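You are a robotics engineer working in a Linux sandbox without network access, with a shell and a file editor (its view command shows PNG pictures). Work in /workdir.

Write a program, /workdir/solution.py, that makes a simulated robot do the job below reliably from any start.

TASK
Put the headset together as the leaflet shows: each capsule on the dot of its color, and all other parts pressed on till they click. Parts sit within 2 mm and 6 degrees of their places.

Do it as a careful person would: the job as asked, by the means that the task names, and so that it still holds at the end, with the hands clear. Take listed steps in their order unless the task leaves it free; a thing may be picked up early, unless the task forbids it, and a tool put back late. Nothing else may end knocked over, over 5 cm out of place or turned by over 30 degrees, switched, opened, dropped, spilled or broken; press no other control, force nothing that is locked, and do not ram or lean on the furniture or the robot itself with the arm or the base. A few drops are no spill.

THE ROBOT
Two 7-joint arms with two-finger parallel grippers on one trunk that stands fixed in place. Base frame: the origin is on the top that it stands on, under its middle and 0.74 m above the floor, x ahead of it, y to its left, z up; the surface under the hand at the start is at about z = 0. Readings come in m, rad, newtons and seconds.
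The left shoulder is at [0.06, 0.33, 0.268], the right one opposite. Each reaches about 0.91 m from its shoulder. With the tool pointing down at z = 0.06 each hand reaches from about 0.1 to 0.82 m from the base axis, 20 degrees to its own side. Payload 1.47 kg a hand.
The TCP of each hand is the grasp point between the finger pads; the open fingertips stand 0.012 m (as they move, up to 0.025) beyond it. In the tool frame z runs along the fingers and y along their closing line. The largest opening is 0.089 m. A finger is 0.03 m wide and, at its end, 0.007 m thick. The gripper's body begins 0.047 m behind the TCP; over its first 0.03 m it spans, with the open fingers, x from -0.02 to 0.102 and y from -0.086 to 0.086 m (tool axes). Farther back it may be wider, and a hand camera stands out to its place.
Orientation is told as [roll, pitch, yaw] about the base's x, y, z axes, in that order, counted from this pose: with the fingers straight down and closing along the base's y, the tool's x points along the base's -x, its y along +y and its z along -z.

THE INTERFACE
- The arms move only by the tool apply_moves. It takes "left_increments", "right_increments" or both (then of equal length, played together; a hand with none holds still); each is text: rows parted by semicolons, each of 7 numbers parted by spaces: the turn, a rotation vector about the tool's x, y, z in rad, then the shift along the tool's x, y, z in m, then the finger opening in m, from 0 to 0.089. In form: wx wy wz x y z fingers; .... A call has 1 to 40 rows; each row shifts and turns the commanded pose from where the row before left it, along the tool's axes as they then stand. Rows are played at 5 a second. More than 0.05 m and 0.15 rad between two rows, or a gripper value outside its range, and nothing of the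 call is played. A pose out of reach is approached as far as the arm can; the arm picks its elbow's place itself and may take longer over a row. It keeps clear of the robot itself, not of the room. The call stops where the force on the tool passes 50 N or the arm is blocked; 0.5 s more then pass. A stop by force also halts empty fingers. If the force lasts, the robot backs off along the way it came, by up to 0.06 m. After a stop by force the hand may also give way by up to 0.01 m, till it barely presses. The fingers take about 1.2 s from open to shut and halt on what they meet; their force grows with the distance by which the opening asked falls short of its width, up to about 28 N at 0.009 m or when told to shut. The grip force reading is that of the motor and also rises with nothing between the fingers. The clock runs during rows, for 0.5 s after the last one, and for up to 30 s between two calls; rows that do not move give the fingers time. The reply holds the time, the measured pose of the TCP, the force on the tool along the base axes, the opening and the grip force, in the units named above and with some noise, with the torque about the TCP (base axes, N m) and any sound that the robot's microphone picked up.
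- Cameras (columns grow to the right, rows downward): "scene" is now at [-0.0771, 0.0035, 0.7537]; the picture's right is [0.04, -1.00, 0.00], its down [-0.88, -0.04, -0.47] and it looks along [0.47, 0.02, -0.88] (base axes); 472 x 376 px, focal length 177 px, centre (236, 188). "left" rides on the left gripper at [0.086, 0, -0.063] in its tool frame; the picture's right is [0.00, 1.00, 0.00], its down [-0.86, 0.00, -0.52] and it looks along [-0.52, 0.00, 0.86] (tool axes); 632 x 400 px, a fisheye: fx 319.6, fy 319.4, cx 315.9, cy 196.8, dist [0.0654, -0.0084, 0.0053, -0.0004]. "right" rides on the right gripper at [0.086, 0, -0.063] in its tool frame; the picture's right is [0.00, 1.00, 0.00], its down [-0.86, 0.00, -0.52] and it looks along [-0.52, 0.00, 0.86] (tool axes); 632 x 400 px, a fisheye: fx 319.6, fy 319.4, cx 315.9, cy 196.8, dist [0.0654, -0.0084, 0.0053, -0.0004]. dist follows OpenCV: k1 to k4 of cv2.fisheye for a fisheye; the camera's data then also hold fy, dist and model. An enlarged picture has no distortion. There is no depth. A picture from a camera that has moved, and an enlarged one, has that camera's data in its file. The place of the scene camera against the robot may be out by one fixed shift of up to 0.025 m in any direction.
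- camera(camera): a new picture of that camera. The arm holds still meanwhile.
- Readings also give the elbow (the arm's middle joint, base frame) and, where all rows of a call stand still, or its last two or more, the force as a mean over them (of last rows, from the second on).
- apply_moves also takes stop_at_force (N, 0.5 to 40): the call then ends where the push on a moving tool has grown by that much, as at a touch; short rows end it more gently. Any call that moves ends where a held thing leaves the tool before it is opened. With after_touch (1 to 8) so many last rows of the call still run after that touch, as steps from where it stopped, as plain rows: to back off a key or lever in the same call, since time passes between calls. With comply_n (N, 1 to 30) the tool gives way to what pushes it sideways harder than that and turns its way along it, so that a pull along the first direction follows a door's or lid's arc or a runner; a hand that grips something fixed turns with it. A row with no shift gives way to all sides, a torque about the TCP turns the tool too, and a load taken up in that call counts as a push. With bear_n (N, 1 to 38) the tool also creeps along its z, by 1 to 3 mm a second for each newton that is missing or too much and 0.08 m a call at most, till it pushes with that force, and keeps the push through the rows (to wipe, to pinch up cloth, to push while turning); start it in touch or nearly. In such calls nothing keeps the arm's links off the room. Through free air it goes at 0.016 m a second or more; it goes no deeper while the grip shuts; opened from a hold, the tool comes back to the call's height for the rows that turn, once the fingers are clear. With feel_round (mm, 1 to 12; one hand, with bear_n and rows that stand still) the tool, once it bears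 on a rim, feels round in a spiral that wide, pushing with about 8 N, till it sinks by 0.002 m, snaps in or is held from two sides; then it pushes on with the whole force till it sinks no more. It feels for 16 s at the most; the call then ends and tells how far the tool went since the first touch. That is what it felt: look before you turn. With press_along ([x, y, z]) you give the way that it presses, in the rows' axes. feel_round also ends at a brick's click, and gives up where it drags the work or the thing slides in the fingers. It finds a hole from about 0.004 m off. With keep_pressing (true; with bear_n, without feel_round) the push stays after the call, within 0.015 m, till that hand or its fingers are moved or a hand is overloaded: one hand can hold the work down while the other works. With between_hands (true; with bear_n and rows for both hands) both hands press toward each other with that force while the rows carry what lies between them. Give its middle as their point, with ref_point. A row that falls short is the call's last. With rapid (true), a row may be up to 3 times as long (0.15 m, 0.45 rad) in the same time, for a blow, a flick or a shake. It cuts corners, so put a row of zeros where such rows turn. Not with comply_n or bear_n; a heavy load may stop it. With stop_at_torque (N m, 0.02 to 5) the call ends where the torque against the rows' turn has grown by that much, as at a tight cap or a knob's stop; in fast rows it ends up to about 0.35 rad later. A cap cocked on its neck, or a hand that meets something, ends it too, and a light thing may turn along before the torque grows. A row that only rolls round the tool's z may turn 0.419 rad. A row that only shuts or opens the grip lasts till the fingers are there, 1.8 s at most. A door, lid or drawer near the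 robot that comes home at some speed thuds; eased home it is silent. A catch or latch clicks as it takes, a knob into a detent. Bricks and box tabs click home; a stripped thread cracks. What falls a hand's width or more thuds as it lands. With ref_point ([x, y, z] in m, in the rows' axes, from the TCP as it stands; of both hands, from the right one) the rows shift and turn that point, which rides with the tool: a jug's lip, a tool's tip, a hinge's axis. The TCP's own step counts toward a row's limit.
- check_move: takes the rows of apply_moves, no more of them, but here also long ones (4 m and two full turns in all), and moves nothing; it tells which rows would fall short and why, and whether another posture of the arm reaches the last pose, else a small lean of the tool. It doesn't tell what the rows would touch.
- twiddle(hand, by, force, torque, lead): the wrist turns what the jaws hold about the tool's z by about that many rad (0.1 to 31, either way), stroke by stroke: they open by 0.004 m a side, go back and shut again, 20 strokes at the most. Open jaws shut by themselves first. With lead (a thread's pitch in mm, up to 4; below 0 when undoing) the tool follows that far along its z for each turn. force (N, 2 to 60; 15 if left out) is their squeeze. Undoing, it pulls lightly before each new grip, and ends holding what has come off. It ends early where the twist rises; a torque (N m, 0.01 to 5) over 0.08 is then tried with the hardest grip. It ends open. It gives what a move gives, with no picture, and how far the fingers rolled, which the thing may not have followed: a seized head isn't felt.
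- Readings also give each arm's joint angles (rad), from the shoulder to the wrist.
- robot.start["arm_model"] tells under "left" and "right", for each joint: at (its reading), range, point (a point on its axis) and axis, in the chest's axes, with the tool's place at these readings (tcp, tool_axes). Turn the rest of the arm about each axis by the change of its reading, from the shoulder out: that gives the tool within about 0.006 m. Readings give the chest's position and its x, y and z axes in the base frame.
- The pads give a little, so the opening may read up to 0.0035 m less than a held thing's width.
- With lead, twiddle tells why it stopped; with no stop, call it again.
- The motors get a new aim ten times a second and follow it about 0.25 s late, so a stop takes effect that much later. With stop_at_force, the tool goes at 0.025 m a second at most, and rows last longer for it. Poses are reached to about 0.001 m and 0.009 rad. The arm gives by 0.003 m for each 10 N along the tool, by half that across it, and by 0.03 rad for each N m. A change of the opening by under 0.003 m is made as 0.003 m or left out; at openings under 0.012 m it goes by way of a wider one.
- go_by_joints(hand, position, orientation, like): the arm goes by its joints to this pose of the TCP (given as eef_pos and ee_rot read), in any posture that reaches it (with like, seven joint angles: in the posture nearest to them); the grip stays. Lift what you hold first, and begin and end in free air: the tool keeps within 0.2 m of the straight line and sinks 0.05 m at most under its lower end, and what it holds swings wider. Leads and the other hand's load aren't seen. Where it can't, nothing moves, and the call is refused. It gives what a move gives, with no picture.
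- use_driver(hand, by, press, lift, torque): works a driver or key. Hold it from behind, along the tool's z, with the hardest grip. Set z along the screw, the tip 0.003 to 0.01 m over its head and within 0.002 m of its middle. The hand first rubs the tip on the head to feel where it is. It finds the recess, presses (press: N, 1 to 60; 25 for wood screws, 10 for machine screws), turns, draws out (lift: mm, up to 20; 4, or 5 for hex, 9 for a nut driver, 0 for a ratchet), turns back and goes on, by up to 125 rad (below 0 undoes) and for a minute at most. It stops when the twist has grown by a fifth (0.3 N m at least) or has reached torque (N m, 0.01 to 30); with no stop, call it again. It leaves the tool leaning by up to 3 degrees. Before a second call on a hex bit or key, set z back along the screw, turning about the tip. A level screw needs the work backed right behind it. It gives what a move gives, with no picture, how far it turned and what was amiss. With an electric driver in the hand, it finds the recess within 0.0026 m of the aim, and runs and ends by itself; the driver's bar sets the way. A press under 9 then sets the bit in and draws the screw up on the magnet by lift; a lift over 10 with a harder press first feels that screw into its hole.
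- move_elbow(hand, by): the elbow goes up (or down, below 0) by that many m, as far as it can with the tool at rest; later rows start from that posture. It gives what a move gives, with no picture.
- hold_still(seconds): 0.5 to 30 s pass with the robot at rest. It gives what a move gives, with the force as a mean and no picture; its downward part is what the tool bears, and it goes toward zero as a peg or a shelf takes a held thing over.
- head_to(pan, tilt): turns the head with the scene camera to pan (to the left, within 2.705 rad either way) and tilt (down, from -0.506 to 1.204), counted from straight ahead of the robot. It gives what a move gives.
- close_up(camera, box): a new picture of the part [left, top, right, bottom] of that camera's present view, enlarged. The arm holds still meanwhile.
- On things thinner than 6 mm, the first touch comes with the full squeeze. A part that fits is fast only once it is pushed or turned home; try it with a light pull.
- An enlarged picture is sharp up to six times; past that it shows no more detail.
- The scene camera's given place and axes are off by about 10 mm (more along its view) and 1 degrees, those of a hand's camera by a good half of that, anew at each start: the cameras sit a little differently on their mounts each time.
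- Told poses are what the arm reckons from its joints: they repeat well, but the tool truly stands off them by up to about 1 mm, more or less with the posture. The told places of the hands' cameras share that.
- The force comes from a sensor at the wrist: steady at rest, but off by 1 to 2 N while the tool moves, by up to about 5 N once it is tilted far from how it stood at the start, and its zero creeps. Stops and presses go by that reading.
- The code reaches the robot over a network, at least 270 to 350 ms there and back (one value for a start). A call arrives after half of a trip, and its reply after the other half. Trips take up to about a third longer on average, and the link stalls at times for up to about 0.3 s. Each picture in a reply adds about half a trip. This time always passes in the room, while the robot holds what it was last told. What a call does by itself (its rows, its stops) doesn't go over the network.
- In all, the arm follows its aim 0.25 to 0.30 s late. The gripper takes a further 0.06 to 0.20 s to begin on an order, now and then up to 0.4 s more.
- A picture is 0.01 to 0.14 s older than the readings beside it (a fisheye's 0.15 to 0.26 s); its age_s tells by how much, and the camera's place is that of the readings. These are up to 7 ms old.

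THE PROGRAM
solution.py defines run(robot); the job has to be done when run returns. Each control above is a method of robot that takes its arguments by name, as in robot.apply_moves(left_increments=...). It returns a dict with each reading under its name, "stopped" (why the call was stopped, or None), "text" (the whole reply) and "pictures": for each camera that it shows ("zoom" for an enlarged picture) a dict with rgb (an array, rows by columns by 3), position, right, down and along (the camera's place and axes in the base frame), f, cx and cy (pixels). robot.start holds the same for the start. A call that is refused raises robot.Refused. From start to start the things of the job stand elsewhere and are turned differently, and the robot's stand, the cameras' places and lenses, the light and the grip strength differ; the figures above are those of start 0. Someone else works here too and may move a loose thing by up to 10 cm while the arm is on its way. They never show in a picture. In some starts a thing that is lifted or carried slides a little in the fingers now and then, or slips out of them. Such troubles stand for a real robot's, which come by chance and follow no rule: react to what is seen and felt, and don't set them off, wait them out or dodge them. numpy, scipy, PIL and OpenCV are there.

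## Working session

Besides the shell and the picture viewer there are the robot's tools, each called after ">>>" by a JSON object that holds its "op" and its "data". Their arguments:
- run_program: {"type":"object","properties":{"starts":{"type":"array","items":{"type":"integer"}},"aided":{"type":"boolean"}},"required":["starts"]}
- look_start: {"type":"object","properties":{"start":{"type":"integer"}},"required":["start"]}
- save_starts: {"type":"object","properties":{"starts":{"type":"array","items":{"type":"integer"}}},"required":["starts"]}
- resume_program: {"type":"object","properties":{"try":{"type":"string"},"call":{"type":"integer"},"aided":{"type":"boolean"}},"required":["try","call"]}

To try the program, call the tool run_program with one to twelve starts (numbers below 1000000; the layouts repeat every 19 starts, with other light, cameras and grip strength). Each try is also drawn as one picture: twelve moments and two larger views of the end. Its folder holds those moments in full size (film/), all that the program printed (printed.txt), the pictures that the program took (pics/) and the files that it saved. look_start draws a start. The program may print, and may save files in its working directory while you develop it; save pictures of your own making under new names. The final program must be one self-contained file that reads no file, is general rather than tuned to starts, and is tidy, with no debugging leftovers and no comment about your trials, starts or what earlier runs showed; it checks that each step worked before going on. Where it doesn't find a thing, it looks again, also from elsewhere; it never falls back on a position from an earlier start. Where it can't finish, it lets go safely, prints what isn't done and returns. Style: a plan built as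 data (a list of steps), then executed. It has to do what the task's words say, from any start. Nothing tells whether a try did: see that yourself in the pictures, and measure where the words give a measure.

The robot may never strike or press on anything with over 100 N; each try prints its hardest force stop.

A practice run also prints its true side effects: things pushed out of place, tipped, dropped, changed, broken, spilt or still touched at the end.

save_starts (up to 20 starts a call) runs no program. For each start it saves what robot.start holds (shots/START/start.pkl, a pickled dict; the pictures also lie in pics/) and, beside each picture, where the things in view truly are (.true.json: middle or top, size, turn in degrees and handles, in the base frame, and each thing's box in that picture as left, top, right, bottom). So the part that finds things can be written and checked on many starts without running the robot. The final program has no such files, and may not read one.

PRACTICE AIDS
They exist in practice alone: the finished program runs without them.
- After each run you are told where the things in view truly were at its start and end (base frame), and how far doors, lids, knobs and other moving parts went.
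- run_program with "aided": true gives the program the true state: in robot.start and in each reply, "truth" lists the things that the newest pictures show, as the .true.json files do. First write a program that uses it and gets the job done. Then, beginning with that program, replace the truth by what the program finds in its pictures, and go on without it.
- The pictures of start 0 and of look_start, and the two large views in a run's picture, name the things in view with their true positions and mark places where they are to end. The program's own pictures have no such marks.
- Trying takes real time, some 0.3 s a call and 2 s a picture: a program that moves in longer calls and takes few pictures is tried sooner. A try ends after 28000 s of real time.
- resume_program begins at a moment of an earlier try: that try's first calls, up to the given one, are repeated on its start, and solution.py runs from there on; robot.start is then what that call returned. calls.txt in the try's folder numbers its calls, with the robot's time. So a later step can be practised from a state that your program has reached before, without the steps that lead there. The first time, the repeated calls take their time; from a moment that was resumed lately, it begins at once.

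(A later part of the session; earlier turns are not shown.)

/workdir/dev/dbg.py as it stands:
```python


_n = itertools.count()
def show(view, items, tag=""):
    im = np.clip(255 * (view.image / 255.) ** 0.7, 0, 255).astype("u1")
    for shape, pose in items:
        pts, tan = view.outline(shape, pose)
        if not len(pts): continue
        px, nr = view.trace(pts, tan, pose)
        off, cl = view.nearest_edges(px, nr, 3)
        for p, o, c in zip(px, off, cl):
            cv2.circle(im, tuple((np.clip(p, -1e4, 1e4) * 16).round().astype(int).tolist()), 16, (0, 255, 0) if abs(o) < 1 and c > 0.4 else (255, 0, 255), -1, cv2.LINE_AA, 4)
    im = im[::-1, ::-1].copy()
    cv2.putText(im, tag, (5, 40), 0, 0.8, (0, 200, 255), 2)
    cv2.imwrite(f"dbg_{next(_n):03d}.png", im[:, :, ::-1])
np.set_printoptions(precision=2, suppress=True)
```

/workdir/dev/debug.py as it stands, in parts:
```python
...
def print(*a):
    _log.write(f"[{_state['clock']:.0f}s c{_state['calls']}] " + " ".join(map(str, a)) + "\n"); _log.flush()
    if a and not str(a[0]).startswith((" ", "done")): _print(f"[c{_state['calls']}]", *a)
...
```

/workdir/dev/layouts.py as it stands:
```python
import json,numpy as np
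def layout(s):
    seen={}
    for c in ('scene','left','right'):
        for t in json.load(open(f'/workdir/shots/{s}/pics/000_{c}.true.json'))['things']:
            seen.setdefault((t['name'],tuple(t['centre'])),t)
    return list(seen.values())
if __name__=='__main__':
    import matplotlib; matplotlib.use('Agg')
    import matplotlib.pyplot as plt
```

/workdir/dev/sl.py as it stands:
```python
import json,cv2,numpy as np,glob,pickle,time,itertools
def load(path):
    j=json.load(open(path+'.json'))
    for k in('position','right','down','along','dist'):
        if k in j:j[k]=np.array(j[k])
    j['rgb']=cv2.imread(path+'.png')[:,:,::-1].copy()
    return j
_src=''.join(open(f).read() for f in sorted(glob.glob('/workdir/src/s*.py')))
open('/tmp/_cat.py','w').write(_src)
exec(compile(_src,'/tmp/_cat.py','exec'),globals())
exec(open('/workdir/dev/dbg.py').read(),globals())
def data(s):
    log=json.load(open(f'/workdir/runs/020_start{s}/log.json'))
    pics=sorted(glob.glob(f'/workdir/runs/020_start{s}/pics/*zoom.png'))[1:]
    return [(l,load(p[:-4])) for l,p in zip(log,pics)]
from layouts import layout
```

```bash
cd /workdir; cat src/s7_survey* src/s8_work* src/s9_plan*
```

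```text
# ----------------------------------------------------------------------------
# Searching the table with the hands' cameras
# ----------------------------------------------------------------------------

class Survey:
    def __init__(self, bench):
        self.bench, room = bench, bench.room
        spots = np.array(list(itertools.product(np.arange(-200, 900, 30), np.arange(-900, 900, 30), [0.0])))
        self.spots = spots[(room.sight_gap(spots) > 0) & (room.wall_gap(spots) > -45)]
        self.stations = [(hand, pose) for hand in bench.hands for pose in itertools.starmap(
            hand.polar, itertools.product(np.radians(np.arange(-140, 141, 20)), (270, 390, 510), [300],
                                          (-1.6, -0.8, 0, 0.8, 1.6), (0.2, 0.54)))
                      if (pose.p[0] > 100 or abs(pose.p[1]) > abs(hand.base[1]))
                      and bench.cost(hand, pose, WIDEST, NO_POSTS) < 1]
        self.cover = np.array([self.shown(pose * hand.camera) for hand, pose in self.stations])
        self.visits = np.zeros(len(self.stations))

    def shown(self, camera):
        """How well a picture from this place shows each spot: 0 to 1."""
        q = camera.inverse()(self.spots)
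        off_axis = np.abs(q[:, :2] + [0, 0.1] * q[:, 2:]).max(1) / np.maximum(q[:, 2], 1)
        cover = np.clip((0.6 - off_axis) / 0.2, 0, 1) * np.clip((620 - np.linalg.norm(q, axis=1)) / 150, 0, 1)
        cover[cover > 0] *= in_sight(camera.p, self.spots[cover > 0], self.bench.room.sight_gap, 800)
        return cover

    def find_all(self):
        """Looks from place after place until nothing is missing, first where it was last."""
        unseen = {thing: np.ones(len(self.spots)) for thing in self.bench.things}
        for _ in range(16):
            missing = [thing for thing in self.bench.loose() if not thing.found]
            if not missing:
                return
            interest = 0
            for thing in missing:
                apart = np.linalg.norm(self.spots - thing.pose.p, axis=1)
                interest += unseen[thing] * (np.exp(-(apart / 130) ** 2) + 0.1 * np.exp(-(apart / 450) ** 4))
            detour = np.array([hand.detour(pose) for hand, pose in self.stations])
            best = np.argmax(self.cover @ interest / (1 + detour / 2000) / (1 + self.visits))
            self.visits[best] += 1
            hand, pose = self.stations[best]
            hand.asked = WIDEST
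            if self.bench.travel(hand, pose):
                self.study(hand.look())
                for thing in missing:
                    unseen[thing] *= 1 - 0.93 * self.cover[best]
            else:
                self.visits[best] += 10
        missing = [thing for thing in self.bench.loose() if not thing.found]
        for thing in missing:
            thing.lose(thing.pose)
        if missing:
            raise Setback("not found: " + ", ".join(thing.kind.name for thing in missing))

    def study(self, view):
        """Checks the known things that a picture shows, and searches it for the missing ones."""
        bench, middle = self.bench, view.on_table(view.size / 2)
        view.shows_table = view.blank(bench.room.sight_gap, 800)
        whole = copy.copy(view)
        for thing in sorted(bench.loose(), key=lambda thing: (thing is not bench.frame, not thing.found)):
            if thing.found and not thing.fallen and self.in_view(view, thing, thing.pose):
                self.adopt(view, thing, [thing.measure(view, thing.pose, 5)], 0.4)
            if not thing.found and not thing.fallen:
                spans, step = [300, 300, 0, 0, 0, np.pi * (thing.kind.lever > 0)], 3 + thing.kind.lever / 20
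                guesses = thing.match(view).search(Pose(middle), spans, step, keep=6)
                self.adopt(view, thing, [thing.measure(view, guess, 5) for guess in guesses], 0.52)
            if thing.found:
                view.blank(lambda points, posts=thing.posts(): post_gap(points, posts), 40)
        for thing in bench.loose():
            if not thing.found and thing.fallen:
                sifted = whole.sifted(self.others(thing), thing.colour_mask(view))
                guesses = thing.guess_fallen(sifted, middle, [300, 300, 0], 3)
                self.adopt(view, thing, self.settled(whole, thing, guesses), 0.5)

    def others(self, thing):
        return [other for other in self.bench.loose() if other.found and other is not thing]

    def viewpoints(self, thing, earlier):
        """Ways to look at a thing from close by, at a slant and not as in the earlier views."""
        bench, posts, middle = self.bench, self.bench.posts(thing), Pose(thing.pose(thing.middle.p))
        for hand, yaw, lean in itertools.product(bench.hands, np.arange(24) * np.pi / 12, LEANS[1:4]):
            place = (Pose.leaning((0, 0, 0), yaw, lean) * Pose([-10, 0, 96])).shifted(-UP * HOVER)
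            sight = (place * hand.camera).R[:, 2]
            hidden = post_gap(middle.p - np.outer([20, 30, 40], sight), posts).min() < 5
            alike = sum(max(0, sight @ view.place.R[:, 2] - 0.6) for view in earlier)
            cost = bench.cost(hand, middle * place, WIDEST, posts) + bench.chance.uniform(0, 1)
            if cost < np.inf:
                yield Way(cost + 4 * lean + 3 * hidden + 10 * alike, hand, Grip(None, place), middle)

    def examine(self, thing):
        """Looks at a fallen thing from two sides, to tell how it lies."""
        views = []
        for _ in range(2):
            hand = self.bench.approach(list(self.viewpoints(thing, views))).hand
            hand.set_fingers(WIDEST)
            views.append(hand.look())
        view, *view.companions = views
        sifted = view.sifted(self.others(thing))
        guesses = thing.guess_fallen(sifted, thing.pose(thing.middle.p), [24, 24, 12], 2.4)
        self.adopt(view, thing, self.settled(view, thing, guesses), 0.45, by_colour=False)
        if not thing.found:
            thing.mistaken.append(thing.pose.p)
        thing.fallen = not thing.found or askew(thing.pose)

    def settled(self, view, thing, guesses):
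        """Fits for a fallen thing: flat on the table and, where something may hold it up, as it is."""
        fits = []
        for guess in guesses:
            free = thing.measure_freely(view, guess, 2)
            posts = thing.posts(free.pose)
            gap = min(footprint_gap(posts, self.bench.posts(thing)), self.bench.room.clearance(posts))
            if askew(free.pose) and (gap < 3 or thing.kind.lever and free.pose.tilt > 1):
                fits.append(free._replace(quality=free.quality - 0.04))
            fits.append(thing.measure(view, thing.at_rest(free.pose, view.place.p), 3))
        return fits

    def in_view(self, view, thing, pose):
        points = thinned(pose(thing.rim()), 40)
        clear = view.within(view.project(points)) & view.unblocked(points)
        return clear.mean() > 0.7 and view.scale(pose.p) > 0.8

    def could_be(self, thing, pose):
        """Whether there is room for the thing at this pose."""
        bench, frame = self.bench, self.bench.frame
        if not thing.fallen:
            return thing is frame or footprint_gap(thing.posts(pose), bench.posts(thing)) > -4
        twins = [frame.pose * frame.seat(step) for step in frame.parts if step.kind is thing.kind]
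        twins += [other.pose for other in self.others(thing) if other.kind is thing.kind]
        return -6 < thing.lowest(pose) < 38 and bench.room.wall_gap(pose.p) > -70 and all(
            np.linalg.norm(twin(thing.middle.p) - pose(thing.middle.p)) > 15 for twin in twins)

    def adopt(self, view, thing, fits, least, by_colour=True):
        """Takes the fit with the most to show for it that is clear, possible and of the right colour."""
        thing.found = False
        for fit in sorted(fits, key=lambda fit: -fit.quality * fit.count ** 0.1):
            doubts = sum(np.linalg.norm(fit.pose.p - spot) < 10 for spot in thing.mistaken)
            if (fit.quality > least + 0.1 * doubts and self.could_be(thing, fit.pose)
                    and self.in_view(view, thing, fit.pose)
                    and (not by_colour or thing.has_its_colour(view, fit.pose))):
                thing.pose, thing.found = fit.pose, True
                break
        for other in self.bench.loose():
            if thing.found and other is not thing and not (thing.fallen or other.fallen):
                other.found &= footprint_gap(thing.posts(), other.posts()) > -4

# ----------------------------------------------------------------------------
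# The work
# ----------------------------------------------------------------------------

EASY, AWKWARD = 3.0, 8.0


class Job:
    def __init__(self, robot, plan):
        self.robot, self.plan, self.done = robot, plan, set()
        self.bench, self.survey, self.frame = Bench(robot), None, None

    def left_to_do(self):
        return [step for step in self.plan if step not in self.done]

    def get_bearings(self, _):
        bench, views = self.bench, []
        for hand in bench.hands:
            hand.calibrate()
            fingers = fingers_shape(WIDEST, 4), hand.first_pose * SIDEWAYS
            views.append(View(straightened(hand.lens), hand.first_pose * hand.camera, [fingers]))
        bench.room = Room(self.robot.start["pictures"]["scene"], bench.hands, views)
        middle = Pose(np.mean([hand.first_pose.p for hand in bench.hands], axis=0) * [0.8, 0.8, 0])
        self.frame = bench.frame = Frame(middle)
        bench.things = [self.frame, *(Thing(step.kind, middle) for step in self.plan if step.kind)]
        self.survey = Survey(bench)

    def lay_out_frame(self, _):
        """Moves the frame only if a seat on it could not be worked at where it lies."""
        if self.frame_cost(self.frame.pose) > AWKWARD:
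            self.shift(self.frame)

    def mount(self, step):
        if step not in self.frame.parts:
            self.place(self.fetch(step), step)
        self.press(step)

    def withdraw(self, _):
        for hand in self.bench.hands:
            if hand.pose.p[2] < 200:
                hand.asked = WIDEST
                rest = hand.polar(hand.bearing(hand.pose.p), 360, 280)
                if not self.bench.travel(hand, rest):
                    hand.rise(80)

    def take_stock(self):
        """Gets both hands empty and off the table, finds what is missing, and stands up what fell."""
        for hand in self.bench.hands:
            if hand.pose.p[2] < 68:
                if not hand.load and hand.opening - hand.asked > 1:
                    hand.set_fingers(hand.opening + 8)
                hand.rise(90 - hand.pose.p[2])
            if hand.load:
                hand.load.fallen |= hand.load is not self.frame
                self.put_down(hand, hand.load_pose if self.frame.found else hand.load.pose)
        if not self.survey:
            return
        for _ in range(6):
            self.survey.find_all()
            thing = next((thing for thing in self.bench.loose() if thing.fallen), None)
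            if not thing:
                return
            self.survey.examine(thing)
            step = self.left_to_do()[0]
            if thing.found and self.frame.has_on_seat(step, thing):
                self.frame.note(step, thing)
            elif thing.found and thing.fallen:
                self.put_down(self.pick(thing, functools.partial(self.bench.rescues, thing)), thing.pose)
        raise Setback(f"the {thing.kind.name} does not stand upright yet")

    def let_go(self):
        """Lowers whatever is held till it rests, and lifts the hands away."""
        for hand in self.bench.hands:
            if hand.load:
                hand.sink(hand.grip.place.p[2] - 2, 4, stride=3)
                self.release(hand)
            hand.rise(max(0, 150 - hand.pose.p[2]))

    # Choosing how

    def seat_costs(self, step, part, frame_pose, posts):
        """What it costs to seat the part, for each hand and grip."""
        seat = frame_pose * self.frame.seat(step)
        if self.bench.room.clearance(part.posts(seat)) < 4:
            return []
        return [Way(cheapest(self.bench.ways(hand, grip, part, seat, posts, slack=6)), hand, grip, seat)
                for hand in self.bench.hands for grip in grips(part.kind.holds[:1])]

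    def frame_cost(self, pose):
        """What the most awkward of the remaining parts would cost with the frame at this pose."""
        cost = 0
        for step in self.left_to_do():
            if step.kind and cost < np.inf:
                cost = max(cost, cheapest(self.seat_costs(step, Thing(step.kind, pose), pose, NO_POSTS)))
        return cost

    def fetch(self, step):
        """Gets a hand to hold a part for the step, in a grip in which it can seat it."""
        bench, frame = self.bench, self.frame
        seat = frame.pose * frame.seat(step)
        part = min((thing for thing in bench.loose() if thing.kind is step.kind),
                   key=lambda thing: np.linalg.norm(thing.pose.p - seat.p))
        if cheapest(self.seat_costs(step, part, frame.pose, frame.posts())) > AWKWARD + 2:
            self.shift(frame)
        for other in bench.loose():
            gap = footprint_gap(part.posts(frame.pose * frame.seat(step)), other.posts())
            if other not in (frame, part) and (gap < 6 or gap < 20 and cheapest(
                    self.seat_costs(step, part, frame.pose, bench.posts(part))) > AWKWARD + 2):
                self.shift(other)
        seatings = self.seat_costs(step, part, frame.pose, bench.posts(part))

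        def picks(pose):
            return [way._replace(cost=way.cost + seating.cost - cheapest(seatings))
                    for seating in seatings if seating.cost < np.inf
                    for way in bench.ways(seating.hand, seating.grip, part, pose, bench.posts(part))]

        if cheapest(picks(part.pose)) > AWKWARD:
            self.shift(part, lambda pose: cheapest(picks(pose)))
        return self.pick(part, picks)

    def shift(self, thing, cost_there=None):
        """Moves a thing to a free place nearby from where the work is easy, if there is a way."""
        bench, posts, plans = self.bench, self.bench.posts(thing), []
        cost_there = cost_there or (self.frame_cost if thing is self.frame else lambda pose: 0)
        picks = sorted((bench.ways(hand, grip, thing, thing.pose, posts) for hand in bench.hands
                        for grip in grips(thing.kind.holds[1:], LEANS[:3])), key=cheapest)
        places = ((pose, cost_there(pose)) for pose in bench.free_places(thing, thing.pose))
        for pose, cost in itertools.islice(((pose, cost) for pose, cost in places if cost < EASY), 30):
            for ways in filter(None, picks[:5]):
                put = cheapest(bench.ways(ways[0].hand, ways[0].grip, thing, pose, posts))
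                plans.append((cheapest(ways) + put + cost + np.linalg.norm(pose.p - thing.pose.p) / 150,
                              ways[0], pose))
        cost, way, pose = min(plans, key=lambda plan: plan[0], default=(np.inf, None, None))
        if cost < np.inf:
            self.put_down(self.pick(thing, lambda at: bench.ways(way.hand, way.grip, thing, at, posts)), pose)

    # Handling

    def pick(self, thing, ways_at):
        """Looks at the thing from close by, grips it, measures how it is held, and lifts it."""
        bench, name, ways = self.bench, thing.kind.name, ways_at(thing.pose)
        if not ways:
            self.shift(min((other for other in bench.loose() if other is not thing), default=thing,
                           key=lambda other: footprint_gap(thing.posts(), other.posts())))
            raise Setback(f"the fingers had no room by the {name}")
        planned = bench.approach(ways)
        hand, hold, lay_askew = planned.hand, planned.grip.hold, askew(thing.pose)

        def measure(seen, reach):
            if lay_askew:
                return seen.measure_freely(hand.look(), thing.pose, reach)
            return seen.measure(hand.look(), thing.pose, reach, hold.at)

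        hand.set_fingers(hold.width + 14)
        fit = measure(thing, 4 if lay_askew else 12)
        if fit.quality < (0.35 if lay_askew else 0.45):
            thing.mistaken.append(thing.pose.p)
            thing.lose(thing.pose)
            raise hand.setback(planned.goal, f"the {name} is not where it was")
        thing.pose = fit.pose
        way = min((way for way in ways_at(thing.pose) if way.hand is hand and way.grip.hold is hold
                   and (planned.goal.inverse() * way.goal).angle < 0.4),
                  key=lambda way: way.cost + 10 * (planned.goal.inverse() * way.goal).angle, default=None)
        if not way:
            raise Setback(f"the {name} needs another grip")
        hand.descend(way.goal)
        hand.set_fingers(hold.squeeze)
        hand.set_fingers(hold.squeeze)
        thing.pose = way.pose
        fit = measure(thing.squeezed(way.grip, hand.opening), 4)
        if not -11 < hand.opening - hold.width < 9 or fit.quality < 0.3 and not lay_askew:
            hand.set_fingers(hold.width + 14)
            raise hand.setback(way.goal, f"the grip on the {name} is not right")
        place = (fit.pose if fit.quality >= 0.3 else thing.pose).inverse() * hand.pose
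        grip = way.grip._replace(place=place, quality=fit.quality)
        hand.load, hand.grip = thing, righted(thing, grip) if lay_askew else grip
        thing.fallen, thing.clicked, thing.presses = lay_askew, False, 0
        hand.rise(HOVER)
        return hand

    def release(self, hand):
        hand.load = None
        hand.set_fingers(hand.grip.hold.width + 6)
        hand.rise(HOVER)

    def put_down(self, hand, near):
        """Sets the held thing on the table; if it comes to rest too soon, once more elsewhere."""
        bench, thing = self.bench, hand.load
        ways = [way._replace(cost=way.cost + np.linalg.norm(pose.p - near.p) / 20
                             + abs(wrap(pose.yaw - near.yaw)) * thing.kind.lever / 12)
                for pose in itertools.islice(bench.free_places(thing, near), 30)
                for way in bench.ways(hand, hand.grip, thing, pose, bench.posts(), slack=6)]
        for _ in range(2):
            way = bench.approach(ways)
            hand.sink(way.goal.p[2] - 1, 4, stride=2.5)
            if hand.load_pose.p[2] < 12:
                thing.pose = way.pose
                self.release(hand)
                return
            hand.shunned.append(way.goal)
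        thing.lose(way.pose)
        self.release(hand)
        raise Setback(f"the {thing.kind.name} did not come down to the table")

    def held_pose(self, hand, view):
        """Where the picture shows the held part, which may droop a little about the pads."""
        part, pivot = hand.load.squeezed(hand.grip, hand.opening), Pose(hand.load.kind.mounting.pivot)
        match = Match((view, part.shape.around(pivot.p, 200)), axes=turn(UP * hand.pose.yaw))
        guess, long = hand.load_pose * pivot, part.kind.lever > 0
        fit = match.locate(guess, [0, 0, 0, 0, 0.2 * long, 0], [2, 2, 0, 0, 0.05 * long, 0.03 * long], 0.6, 1)
        if (np.linalg.norm(fit.pose.p - guess.p) > 1.3 or fit.pose.tilt > 0.15
                or fit.quality < 0.6 * hand.grip.quality):
            raise Setback(f"the {part.kind.name} has slid in the fingers")
        return fit.pose * pivot.inverse()

    def inspect(self, hand, view, seat):
        """Measures where the frame lies, and checks the part that was last put on this seat."""
        frame = self.frame
        fit = frame.measure(view, frame.pose, 12, frame.seats[seat])
        if fit.quality < 0.4:
            frame.found = False
            raise hand.setback(hand.pose, "the frame is not where it was")
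        frame.pose = fit.pose
        for step, part in [item for item in frame.parts.items() if item[0].seat == seat][-1:]:
            if not part.clicked:
                self.check_part(hand, view, step)

    def clarity_on_seat(self, view, step):
        """How clearly the picture shows the step's part on its seat: 0 to 1."""
        seat = self.frame.pose * self.frame.seat(step)
        unpressed = seat.shifted(UP * bool(step.kind.mounting.forces))
        view.blockers.append((FRAME.shape, self.frame.pose))
        fit = self.frame.parts[step].measure(view, unpressed, 4, radius=32)
        view.blockers.pop()
        return fit.quality * (math.hypot(*(fit.pose.p - seat.p)[:2]) < 2.5)

    def check_part(self, hand, view, step):
        """A part counts as lost once two looks in a row have not shown it on its seat.

        One that does not click has no other check, so it has to show more clearly.
        """
        part, least = self.frame.parts[step], 0.35 if step.kind.mounting.forces else 0.55
        doubted, part.doubted = part.doubted, self.clarity_on_seat(view, step) < least
        if part.doubted and doubted:
            self.undo(step)
            raise Setback(f"the {part.kind.name} is not on the {step.seat}")
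        if part.doubted:
            raise hand.setback(hand.pose, f"the {part.kind.name} does not show clearly on the {step.seat}")

    def undo(self, step):
        """Counts the step's part as fallen, so that it is looked for, taken up and put on anew."""
        self.frame.parts[step].lose(self.frame.pose * self.frame.seat(step))
        self.frame.note(step, None)
        self.done.discard(step)

    def place(self, hand, step):
        """Lowers the held part onto its seat, and lets go if it went down as far as it should."""
        bench, frame, part = self.bench, self.frame, hand.load
        for _ in range(3):
            seat = frame.pose * frame.seat(step)
            way = bench.approach(bench.ways(hand, hand.grip, part, seat, bench.posts(), slack=6), ahead=30)
            view = hand.look()
            held = self.held_pose(hand, view)
            view.blockers.append((part.shape, held))
            self.inspect(hand, view, step.seat)
            local = frame.measure(view, frame.pose, 1, frame.seats[step.seat], part.own_posts[0, 2] + 6).pose
            target = local * frame.seat(step) * seat.inverse() * way.pose
            goal = target * Pose.level([*held.p[:2], hand.load_pose.p[2]], held.yaw).inverse() * hand.pose
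            hand.line_up(Pose.level(goal.p + UP * part.kind.mounting.lead, goal.yaw))
            if self.lower(hand, Pose.level(goal.p, goal.yaw), target):
                frame.note(step, part)
                self.release(hand)
                return
            hand.rise(HOVER)
        raise hand.setback(goal, f"the {part.kind.name} does not go onto the {step.seat}")

    def lower(self, hand, goal, target):
        """Tells whether the part goes down onto its seat.

        If it slides out of the fingers on the way, the look before pressing tells where it is.
        """
        try:
            return (self.lower_soft if hand.load.soft else self.lower_hard)(hand, goal, target)
        except Setback:
            if hand.load:
                raise
            return True

    def lower_hard(self, hand, goal, target):
        """A hard part hops about on the rim of its seat until it drops in.

        The arm moves in whole millimetres, so each hop also leans the hand a little.
        """
        mounting = hand.load.kind.mounting
        for spread in np.linspace(0, 0.6, 14):
            hand.sink(goal.p[2] + 0.8 * bool(mounting.forces), 4)
            if hand.load.clicked or hand.pose.p[2] - goal.p[2] < mounting.play:
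                return True
            above = hand.pose.shifted(UP * 3)
            dither = self.bench.chance.normal(0, [spread, spread, 0, 0.007, 0.007, 0])
            aim = target.nudged(dither) * target.inverse() * goal
            hand.play([above, *[aim.at_height(above.p[2])] * 3])
        return False

    def lower_soft(self, hand, goal, target):
        """A soft part goes on in a grip so light that it is round.

        It may slide up or down in the fingers then, so only a picture tells how far it went.
        """
        part = hand.load
        hand.set_fingers(part.kind.mounting.ease)
        for _ in range(2):
            if not hand.sink(goal.p[2] + 0.8, 4) or part.clicked:
                break
        if part.clicked or self.seen_height(hand, target) < part.kind.mounting.play:
            return True
        hand.set_fingers(hand.grip.hold.squeeze)
        return False

    def seen_height(self, hand, target):
        """How far above its place the picture shows the held part."""
        match = hand.load.squeezed(hand.grip, hand.opening).match(hand.look())
        guess = hand.load_pose.at_height(target.p[2] + 8)
        return match.search(guess, [1, 1, 12, 0, 0, 0], 0.5)[0].p[2] - target.p[2]

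    def press(self, step):
        """Checks the part on its seat and, if it is one that clicks, presses until it does."""
        bench, frame, part, mounting = self.bench, self.frame, self.frame.parts[step], step.kind.mounting
        seat = frame.pose * frame.seat(step)
        _, hand, grip, pose = bench.approach(
            [way for hand in bench.hands for grip in grips([mounting.press])
             for way in bench.ways(hand, grip, part, seat, bench.posts(), slack=0)], ahead=30)
        hand.set_fingers(mounting.press.squeeze)
        view = hand.look()
        if part.doubted or self.clarity_on_seat(view, step) < 0.55:
            self.inspect(hand, view, step.seat)
        if part.clicked or not mounting.forces:
            return
        goal, clicks = frame.pose * frame.seat(step) * seat.inverse() * pose * grip.place, hand.clicks
        hand.descend(goal)
        for force in mounting.forces:
            if hand.clicks == clicks:
                hand.sink(goal.p[2] - 10 - 0.5 * force, force)
        hand.rise(HOVER)
        # A third press comes only after a close look has shown it in place: it went home unheard.
        part.presses += 1
        part.clicked = hand.clicks > clicks or part.presses > 2
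        frame.note(step, part)
        if not part.clicked:
            if part.presses > 1:
                self.undo(step)
            raise hand.setback(goal, f"the {part.kind.name} has not clicked")


# ----------------------------------------------------------------------------
# The plan, in the leaflet's order
# ----------------------------------------------------------------------------

class Step:
    def __init__(self, action, kind=None, seat=None):
        self.action, self.kind, self.seat = action, kind, seat

    def __str__(self):
        if self.kind:
            return f"{self.kind.name} onto the {self.seat}"
        return self.action.__name__.replace("_", " ")


PLAN = [
    Step(Job.get_bearings),
    Step(Job.lay_out_frame),
    Step(Job.mount, BLUE_CAPSULE, "blue dot"),
    Step(Job.mount, RED_CAPSULE, "red dot"),
    Step(Job.mount, GRILLE, "blue dot"),
    Step(Job.mount, GRILLE, "red dot"),
    Step(Job.mount, CUSHION, "blue dot"),
    Step(Job.mount, CUSHION, "red dot"),
    Step(Job.mount, BOOM, "peg"),
    Step(Job.mount, FOAM, "pin"),
    Step(Job.withdraw),
]
TRIES_PER_STEP = 20


def run(robot):
    job, tries = Job(robot, PLAN), dict.fromkeys(PLAN, 0)
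    while job.left_to_do() and tries[job.left_to_do()[0]] < TRIES_PER_STEP:
        step = job.left_to_do()[0]
        tries[step] += 1
        try:
            job.take_stock()
            step.action(job, step)
            job.done.add(step)
            print("done:", step)
        except (Setback, robot.Refused) as setback:
            print(f"setback at {step}: {setback}")
    if job.left_to_do():
        print("not done:", "; ".join(map(str, job.left_to_do())))
        with contextlib.suppress(Setback, robot.Refused):
            job.let_go()
```

```bash
cd /workdir; cat dev/debug.py; cat dev/kin.py; ls; ls -d */ | head -50; ls tries 2>/dev/null | tail -15
```

```text
# ---- development only ----
import time as _time, json as _json
np.set_printoptions(precision=1, suppress=True)
_log = open("log.txt", "w"); _n = itertools.count(); _state = {"clock": 0, "calls": 0, "view": -1}
_print = print
def print(*a):
    _log.write(f"[{_state['clock']:.0f}s c{_state['calls']}] " + " ".join(map(str, a)) + "\n"); _log.flush()
    if a and not str(a[0]).startswith((" ", "done")): _print(f"[c{_state['calls']}]", *a)
def _P(p): return f"{p.p} y{p.yaw:.2f}" + (f" t{p.tilt:.2f}" if p.tilt > 0.01 else "")
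def _safe(f, *a, **k):
    try: f(*a, **k)
    except Exception as e: print("  hook failed", repr(e))
def _wrap(cls, name, before=None, after=None):
    f = getattr(cls, name)
    def g(*a, **k):
        if before: _safe(before, *a, **k)
        r = f(*a, **k)
        if after: _safe(after, r, *a, **k)
        return r
    g.__name__ = name
    setattr(cls, name, g)
_views = {}
def _pic(r, hand, box=0):
    _state["view"] += 1; r.number = _state["view"]
    _views[r.number] = dict(place=[r.place.p.tolist(), r.place.R.tolist()], hand=[hand.pose.p.tolist(), hand.pose.R.tolist()], opening=hand.opening, side=hand.side, fits=[])
    print(f"   picture {r.number} {hand.side} {_P(hand.pose)} open {hand.opening:.1f}")
_wrap(Hand, "look", after=_pic)
def _note(view, name, fit, extra=""):
    if hasattr(view, "number"):
        _views[view.number]["fits"].append([name, fit.pose.p.tolist(), fit.pose.R.tolist(), fit.quality])
        _json.dump(_views, open("views.json", "w"))
def _meas(r, t, view, guess, reach, at=(0, 0), radius=250):
    if reach not in (3, 5):
        _note(view, t.kind.name, r)
        print(f"    fit {t.kind.name} r{reach}/{radius} q{r.quality:.2f}/{r.count} {_P(r.pose)} moved {np.linalg.norm(r.pose([*at[:2], 0]) - guess([*at[:2], 0])):.1f}")
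_measure = Thing.measure
_wrap(Thing, "measure", after=_meas)
def _free(r, t, view, guess, reach):
    if reach != 2:
        _note(view, t.kind.name, r); print(f"    free fit {t.kind.name} r{reach} q{r.quality:.2f}/{r.count} {_P(r.pose)} low {t.lowest(r.pose):.1f} moved {np.linalg.norm(r.pose(t.middle.p) - guess(t.middle.p)):.1f}")
_wrap(Thing, "measure_freely", after=_free)
def _ref(r, m, pose, freedom, *a):
    if len(m.sights) == 1 and freedom[0] == 2:
        _note(m.sights[0][0], "load", r._replace(pose=r.pose)); print(f"    load q{r.quality:.2f}/{r.count} shift {(r.pose.p - pose.p) @ m.axes} tilt {r.pose.tilt:.2f}")
_wrap(Match, "refine", after=_ref)
_wrap(Job, "seen_height", after=lambda r, j, h, t: print(f"   height {r:.1f} (by hand {h.load_pose.p[2] - t.p[2]:.1f})"))
_wrap(Hand, "sink", after=lambda r, h, z, force, *a, **k: print(f"   sink {force} N -> {r} at {h.pose.p[2] - z:.1f} {h.pose.p} clicks {h.clicks} F{h.reading('ft_force')}"))
_wrap(Hand, "gets_to", after=lambda r, h, goal, *a, **k: r or print(f"   NOT THERE {h.side} {_P(h.pose)} for {_P(goal)} F{h.reading('ft_force')} j{h.reading('joint angles')}", [l for l in h.reply["text"].split("\n") if "reach" in l or "stopped" in l]))
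_wrap(Hand, "set_fingers", after=lambda r, h, o: h.opening - o > 0.5 and print(f"   fingers {o} -> {h.opening:.1f} {h.reading('gripper_force'):.1f} N"))
_wrap(Hand, "line_up", after=lambda r, h, goal: print(f"   lined up {h.pose.p - goal.p}"))
_wrap(Hand, "can_follow", after=lambda r, h, goals: r or print(f"   cannot follow {h.side}", _P(goals[-1]), len(goals), _state.get("check", "")[:200]))
_wrap(Hand, "calibrate", after=lambda r, h: print(f"   camera {h.side} {h.camera.p}"))
_wrap(Bench, "approach", after=lambda r, *a, **k: print(f"  approach {r.hand.side} cost {r.cost:.1f} {_P(r.goal)} twist {r.hand.twist(r.goal):.1f} reach {r.hand.reach(r.goal):.0f}"))
_wrap(Bench, "paths", after=lambda r, b, h, goal: r or print(f"   no path {h.side} {_P(h.pose)} -> {_P(goal)}"))
_wrap(Job, "shift", before=lambda j, t, c=0: print(f" shift {t.kind.name} from {_P(t.pose)}"))
_wrap(Job, "pick", before=lambda j, t, w: print(f" pick {t.kind.name} {_P(t.pose)}"))
_wrap(Job, "place", before=lambda j, h, s: print(f" place {s}"))
_wrap(Job, "press", before=lambda j, s: print(f" press {s}"))
_wrap(Job, "put_down", before=lambda j, h, n: print(f" put down {h.load.kind.name} near {_P(n)}"))
def _adopt(r, s, view, t, fits, least, by_colour=True):
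    if t.found:
        f, = [f for f in fits if f.pose is t.pose]; _note(view, t.kind.name, f); print(f"    {'kept' if least < .41 else 'found' if by_colour else 'examined'} {t.kind.name} q{f.quality:.2f}/{f.count} {_P(t.pose)}")
    elif least < .41: print(f"    lost {t.kind.name}")
    if t.fallen:
        for f in sorted(fits, key=lambda fit: -fit.quality * fit.count ** .1)[:6]: print(f"      guess q{f.quality:.2f}/{f.count} {_P(f.pose)} low {t.lowest(f.pose):.0f}", s.could_be(t, f.pose), s.in_view(view, t, f.pose), t.has_its_colour(view, f.pose))
_wrap(Survey, "examine", before=lambda s, t: print(f" examine {t.kind.name} {_P(t.pose)}"))
_wrap(Survey, "adopt", after=_adopt)
_wrap(Survey, "study", after=lambda r, s, v: print("  missing:", [t.kind.name for t in s.bench.loose() if not t.found]))
class _Robot:
    def __init__(s, r): s.r, s.start, s.Refused = r, r.start, r.Refused
    def __getattr__(s, name):
        def call(**k):
            _state["calls"] += 1
            reply = getattr(s.r, name)(**k)
            _state["clock"] = reply.get("clock", _state["clock"])
            if name == "check_move": _state["check"] = reply["text"]
            if name == "apply_moves" and (reply.get("heard") or reply["stopped"] and "stop_at_force" not in k or "left" in str(reply["stopped"])):
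                print("    !", str(reply["stopped"]).split("; the comm")[0][15:], "| heard", reply.get("heard"))
            return reply
        return call
_run = run
def run(robot):
    import traceback
    t = _time.time()
    try: _run(_Robot(robot))
    except Exception as e: print(" " + traceback.format_exc()); print("CRASH", repr(e))
    print(f"end: {_state['clock']:.0f} s, {_state['view'] + 1} pictures, real {_time.time() - t:.0f} s, cpu {_time.process_time():.0f}")
from sl import *
ST=pickle.load(open('/workdir/shots/1/start.pkl','rb'))
def fk(side,j):
    m=ST['arm_model'][side]; T=Pose(); out=[]
    for a,p,ax,q in zip(m['at'],np.array(m['point'])*1000,m['axis'],j):
        out.append(T(p)+UP*268); R=turn(np.array(ax)*(q-a)); T=T*Pose(p-R@p,R)
    return out, T(np.array(m['tcp'])*1000)+UP*268
build.sh
dev
mont.py
pics
runs
shots
solution.py
src
start0
tab.py
xlib.py
dev/
pics/
runs/
shots/
src/
start0/
```

```bash
cd /workdir; ls runs | tail -15; ls runs/042_start77; grep -n -B6 -A4 "blocked" runs/042_start77/log.txt | cut -c1-330 | head -90
```

```text
041_start39
041_start46
041_start58
041_start60
042_start62
042_start63
042_start64
042_start65
042_start66
042_start68
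042_start70
042_start76
042_start77
042_start85
042_start94
calls.txt
film
film.png
log.txt
pics
printed.txt
solution.py
views.json
64-[159s c72]  press blue capsule onto the blue dot
65-[163s c76]   approach right cost 0.1 [281.5 187.9  51.4] y-1.90 twist 0.1 reach 563
66-[164s c78]    picture 11 right [272.4 159.3  96.3] y-1.90 open 20.4
67-[164s c78]     fit blue capsule r4/32 q0.82/270 [281.2 188.4   5.1] y-0.07 moved 0.6
68-[164s c78] done: blue capsule onto the blue dot
69-[164s c78]  pick red capsule [543.  321.9  -0. ] y-0.00
70:[172s c81]     ! 6 (right hand): the arm was blocked (forearm on something outside) | heard None
71:[172s c81]    NOT THERE right [212.2 -61.6 332.7] y-2.08 t0.02 for [210.  -70.2 330. ] y-2.09 F[-0.3  0.5  0.3] j[-1.2  0.7  2.6  2.3 -0.4  1.5  0.4] ['stopped in row 6 (right hand): the arm was blocked (forearm on something outside); the commanded pose is now the measured one']
72-[172s c81] setback at red capsule onto the red dot: the right hand did not get through
73-[172s c81]  pick red capsule [543.  321.9  -0. ] y-0.00
74-[180s c84]   approach left cost 0.0 [543.  321.9  35.1] y3.14 twist 0.0 reach 483
75-[181s c86]    picture 12 left [542.2 322.7  79.7] y-3.14 open 42.0
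--
93-[219s c111]    picture 15 left [368.  208.4  97. ] y2.03 open 20.4
94-[219s c111]     fit red capsule r4/32 q0.85/272 [380.9 180.9   5.1] y-0.07 moved 0.5
95-[219s c111] done: red capsule onto the red dot
96-[219s c111]  pick grille [405.4  89.8   0. ] y0.00
97-[219s c111]    no path right [212.2 -61.6 332.7] y-2.08 t0.02 -> [ -90.  -589.8  330. ] y1.05
98-[219s c111]    no path right [212.2 -61.6 332.7] y-2.08 t0.02 -> [-140.  -676.4  330. ] y1.05
99:[224s c113]     ! 3 (right hand): the arm was blocked | heard None
100:[224s c113]    NOT THERE right [232.2 -81.4 333.8] y-2.18 t0.02 for [ 319.8 -180.   332.7] y-2.62 F[-0.3  0.3  0.4] j[-1.4  0.8  2.6  2.3 -0.4  1.5  0.4] ['stopped in row 3 (right hand): the arm was blocked; the commanded pose is now the measured one']
101-[224s c113] setback at grille onto the blue dot: the right hand did not get through
102-[224s c113]  pick grille [405.4  89.8   0. ] y0.00
103-[224s c113]    no path right [232.2 -81.4 333.8] y-2.18 t0.02 -> [ -90.  -589.8  330. ] y1.05
104-[224s c113]    no path right [232.2 -81.4 333.8] y-2.18 t0.02 -> [-140.  -676.4  330. ] y1.05
--
297-[644s c318]     fit cushion r4/250 q0.45/155 [202.9 224.1   0. ] y2.88 moved 0.4
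298-[647s c319]  put down cushion near [202.9 104.3   0. ] y0.00
299-[650s c322]     ! 1 (left hand): the held thing left the tool | heard None
300-[650s c323]    picture 46 left [201.8 104.8  72. ] y2.35 t0.26 open 48.8
301-[650s c323]     fit cushion r2/250 q0.09/159 [201.2 104.2  45.2] y2.35 moved 1.6
302-[650s c323] setback at cushion onto the blue dot: the cushion has left the fingers
303:[662s c329]     ! 5 (right hand): the arm was blocked (forearm on something outside) | heard None
304:[662s c329]    NOT THERE right [362.4 -90.2 328.3] y-2.24 t0.15 for [255.    7.7 330.2] y-1.29 t0.54 F[-0.2  0.7  0.2] j[-1.4  0.7  2.4  2.2 -0.5  1.3  0.2] ['stopped in row 5 (right hand): the arm was blocked (forearm on something outside); the commanded pose is now the measured one']
305-[662s c329] setback at cushion onto the blue dot: the right hand did not get through
306:[664s c331]     ! 4 (right hand): the arm was blocked | heard None
307:[664s c331]    NOT THERE right [296.5 -30.2 328.6] y-2.15 t0.38 for [255.    7.7 328.3] y-2.09 t0.54 F[-0.3  0.2  0.4] j[-1.5  0.8  2.6  2.4 -0.5  1.1  0.3] ['stopped in row 4 (right hand): the arm was blocked; the commanded pose is now the measured one']
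308-[664s c331] setback at cushion onto the blue dot: the right hand did not get through
309-[669s c335]    picture 47 right [314.4 111.  299.9] y-2.89 t0.20 open 88.4
310-[669s c335]     kept frame q0.74/846 [337.3 184.3   0. ] y-0.07
311-[669s c335]     found cushion q0.71/170 [207.9 102.    0. ] y2.47
```

```bash
cd /workdir; grep -c "blocked" runs/0[34]*/log.txt | grep -v ":0"; python3 - <<'E'
import pickle
s=pickle.load(open('shots/1/start.pkl','rb'))
print(s.keys())
for k,v in s['arm_model']['right'].items(): print(k,v)
E
```

```text
runs/040_start69/log.txt:2
runs/042_start77/log.txt:8
dict_keys(['stopped', 'text', 'clock', 'left_eef_pos', 'left_ee_rot', 'left_ft_force', 'left_torque', 'left_width', 'left_gripper_force', 'left_joint angles', 'left_elbow', 'right_eef_pos', 'right_ee_rot', 'right_ft_force', 'right_torque', 'right_width', 'right_gripper_force', 'right_joint angles', 'right_elbow', 'chest position', 'chest axes', 'head pan, tilt', 'pictures', 'arm_model'])
at [0.78662, 0.09774, 0.08639, 1.72316, -0.00733, 1.32209, -2.27207]
range [[-3.05433, 3.05433], [-2.02458, 2.05949], [-3.05433, 3.05433], [-0.05236, 3.15905], [-3.05433, 3.05433], [-1.65806, 3.10669], [-3.05433, 3.05433]]
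point [[0.06, -0.33, 0.0], [0.06, -0.33, 0.0], [0.0802, -0.3098, 0.2916], [0.1137, -0.2697, 0.2865], [0.3394, -0.0008, 0.277], [0.3394, -0.0008, 0.277], [0.388, 0.0575, 0.1799]]
axis [[0.0, 0.0, 1.0], [-0.7079, 0.7063, 0.0], [0.0689, 0.0691, 0.9952], [-0.7659, 0.6429, 0.0084], [0.6214, 0.7435, -0.2471], [-0.7671, 0.6415, 0.0013], [-0.0016, 0.0001, -1.0]]
slides [False, False, False, False, False, False, False]
tcp [0.3877, 0.0575, 0.0301]
tool_axes [[-1.0, -0.0049, 0.0016], [-0.0049, 1.0, 0.0001], [-0.0016, 0.0001, -1.0]]
```

```bash
cd /workdir; head -c 1500 runs/042_start77/calls.txt; echo; cat dev/fake.py | head -80; cat dev/sl.py
```

```text
1 1.6 s apply_moves
2 2.6 s apply_moves
3 2.9 s close_up
4 6.1 s apply_moves
5 7.1 s apply_moves
6 7.4 s close_up
7 20.1 s check_move
8 21.9 s apply_moves
9 25.1 s apply_moves
10 26.5 s apply_moves
11 26.8 s close_up
12 40.3 s check_move
13 41.3 s apply_moves
14 46.2 s apply_moves
15 47.6 s apply_moves
16 47.9 s check_move
17 49.9 s apply_moves
18 51.4 s apply_moves
19 51.6 s close_up
20 54.5 s check_move
21 56.4 s apply_moves
22 57.8 s apply_moves
23 58.1 s close_up
24 60.4 s check_move
25 62.4 s apply_moves
26 63.9 s apply_moves
27 64.1 s close_up
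28 78.1 s check_move
29 82.3 s apply_moves
30 84.8 s apply_moves
31 86.6 s apply_moves
32 86.9 s close_up
33 89.4 s apply_moves
34 92.7 s apply_moves
35 94.3 s apply_moves
36 95.3 s apply_moves
37 95.6 s close_up
38 98.3 s apply_moves
39 99.0 s check_move
40 101.0 s apply_moves
41 102.4 s apply_moves
42 107.3 s apply_moves
43 108.5 s apply_moves
44 110.6 s apply_moves
45 111.2 s check_move
46 112.8 s apply_moves
47 115.2 s apply_moves
48 116.8 s apply_moves
49 117.1 s close_up
50 119.0 s apply_moves
51 122.3 s apply_moves
52 123.9 s apply_moves
53 125.0 s apply_moves
54 125.3 s close_up
55 127.7 s apply_moves
56 129.0 s check_move
57 131.3 s apply_moves
58 135.5 s apply_moves
59 137.8 s apply_moves
60 138.1 s check_move
61 139.1 s apply_moves
62 141.5 s apply_moves
63 143.0 s apply_moves
64 143.3 s close_up
65 146.2 s apply_moves
66 148.6 s apply_moves
67 150.0 s apply_moves
68 151.5 s apply_moves
69 152.9 s apply_moves
70 155.4 s
"""Planning-only dry run: exact kinematics, vision replaced by truth."""
import sys, os
from c5 import *
import sl
G=sl.__dict__
rooms=pickle.load(open('/workdir/dev/rooms.pkl','rb'))
WALLS={}
for n in range(19):
    p=pickle.load(open(f'/workdir/shots/{n}/start.pkl','rb'))['pictures']['scene']
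    if str(n) in sys.argv: R_=Room.__new__(Room); R_.leaflet=Pose(*rooms[n][:2]); WALLS[n]=find_walls(View(p,told_place(p)),R_.leaflet_gap)
class Fake:
    class Refused(Exception): pass
    def __init__(s,n):
        s.start=pickle.load(open(f'/workdir/shots/{n}/start.pkl','rb')); s.state=dict(s.start); s.rows=0; s.calls=0
    def check_move(s,**k):
        t=list(k.values())[0].split(';'); assert len(t)<=40,len(t)
        return {'text':'every row is in reach'}
    def apply_moves(s,**k):
        key=[x for x in k if 'incr' in x][0]; side=key.split('_')[0]; st=s.state=dict(s.state); s.calls+=1
        P=Pose(np.array(st[side+'_eef_pos']),Rotation.from_euler('xyz',st[side+'_ee_rot']).as_matrix())
        for row in k[key].split(';'):
            v=np.array(row.split(),float); s.rows+=1
            assert np.linalg.norm(v[:3])<.15 and np.linalg.norm(v[3:6])<.05
            P=P*Pose(TOOL_AXES@v[3:6],turn(TOOL_AXES@v[:3]))
        st[side+'_eef_pos']=P.p; st[side+'_ee_rot']=Rotation.from_matrix(P.R).as_euler('xyz'); st[side+'_width']=v[6]
        h=[h for h in JOB.bench.hands if h.side==side][0]
        if v[6]*1000<WID[0] and 'grip' in WID: st[side+'_width']=WID[0]/1000
        j=list(st[side+'_joint angles']); j[6]=h.twist(Pose(P.p*1000,P.R))*h.wrist_sense; st[side+'_joint angles']=j
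        st['stopped']=None; st['heard']='snap' if k.get('stop_at_force',0)>8 else None
        return st
WID=[0]
def go(n,verbose=False):
    global JOB
    T=truth(n); log=[]
    Hand.calibrate=lambda h:None
    G['find_leaflet']=lambda *a:Pose(*rooms[n][:2])
    class V:
        def __init__(s,h): s.place=h.pose*h.camera; s.blockers=[]
    Hand.look=lambda h,box=0:V(h)
    Thing.measure=lambda t,v,g,*a,**k:Fit(g,0.8,100); G['find_walls']=lambda *a:WALLS[n]
    Thing.has_its_colour=Frame.has_its_colour=lambda *a:True
    Job.held_pose=lambda j,h,v:h.load_pose; Job.seen_height=lambda j,h,t:0
    left=[(k,p) for k,p in T if 'leaf' not in k]; tiles_=[0]
    def study(s,v):
        tiles_[0]+=1
        s.bench.frame.seats.update({'blue dot':CUPS[0],'red dot':CUPS[1]})
        c=s.shown(v.place)
        for t in s.bench.loose():
            for k,p in list(left):
                if not t.found and all(w in k for w in t.kind.name.split()) and c[np.linalg.norm(s.spots-p.p,axis=1).argmin()]>0.3:
                    t.pose,t.found=p,True; left.remove((k,p))
    Survey.study=study
    def wrapf(cls,name,b=None,a=None):
        f=ORIG.setdefault((cls,name),getattr(cls,name))
        def g(*x,**k):
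            if b:b(*x,**k)
            r=f(*x,**k)
            if a:a(r,*x,**k)
            return r
        g.__name__=name; setattr(cls,name,g)
    def init(r,j,*a):
        global JOB; JOB=j
    wrapf(Job,'__init__',a=init)
    wrapf(Job,'shift',b=lambda j,t,c=0:log.append(f'SHIFT {t.kind.name}'),a=lambda r,j,t,c=0:log.append(f'->{t.pose.p[:2].round()}'))
    def ap(r,*a,**k):
        WID[:]=[r.grip.hold.width,'grip']; log.append(f'{r.hand.side[0]}{r.cost:.1f}'+('*' if r.grip.lean else ''))
    wrapf(Bench,'approach',a=ap)
    wrapf(Bench,'paths',a=lambda r,b,h,g:r or log.append(f'[nopath {h.side[0]} {h.pose.p.round()} {g.p.round()}]' if 'V' in os.environ and sum('nopath' in x for x in log)<3 else 'x'))
    wrapf(Job,'fetch',b=lambda j,s:log.append('|'))
    G['print']=lambda *a:None if a[0]=='done:' else log.append('\n   '+' '.join(map(str,a))+'\n')
    r=Fake(n); t=time.time(); run(r)
    print(n,f'tiles {tiles_[0]} calls {r.calls} rows {r.rows} cpu {time.time()-t:.0f}:',*log,flush=True)
ORIG={}
if __name__=='__main__':
    for n in map(int,sys.argv[1:]): go(n)
import json,cv2,numpy as np,glob,pickle,time,itertools
def load(path):
    j=json.load(open(path+'.json'))
    for k in('position','right','down','along','dist'):
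        if k in j:j[k]=np.array(j[k])
    j['rgb']=cv2.imread(path+'.png')[:,:,::-1].copy()
    return j
_src=''.join(open(f).read() for f in sorted(glob.glob('/workdir/src/s*.py')))
open('/tmp/_cat.py','w').write(_src)
exec(compile(_src,'/tmp/_cat.py','exec'),globals())
exec(open('/workdir/dev/dbg.py').read(),globals())
def data(s):
    log=json.load(open(f'/workdir/runs/020_start{s}/log.json'))
    pics=sorted(glob.glob(f'/workdir/runs/020_start{s}/pics/*zoom.png'))[1:]
    return [(l,load(p[:-4])) for l,p in zip(log,pics)]
from layouts import layout
```

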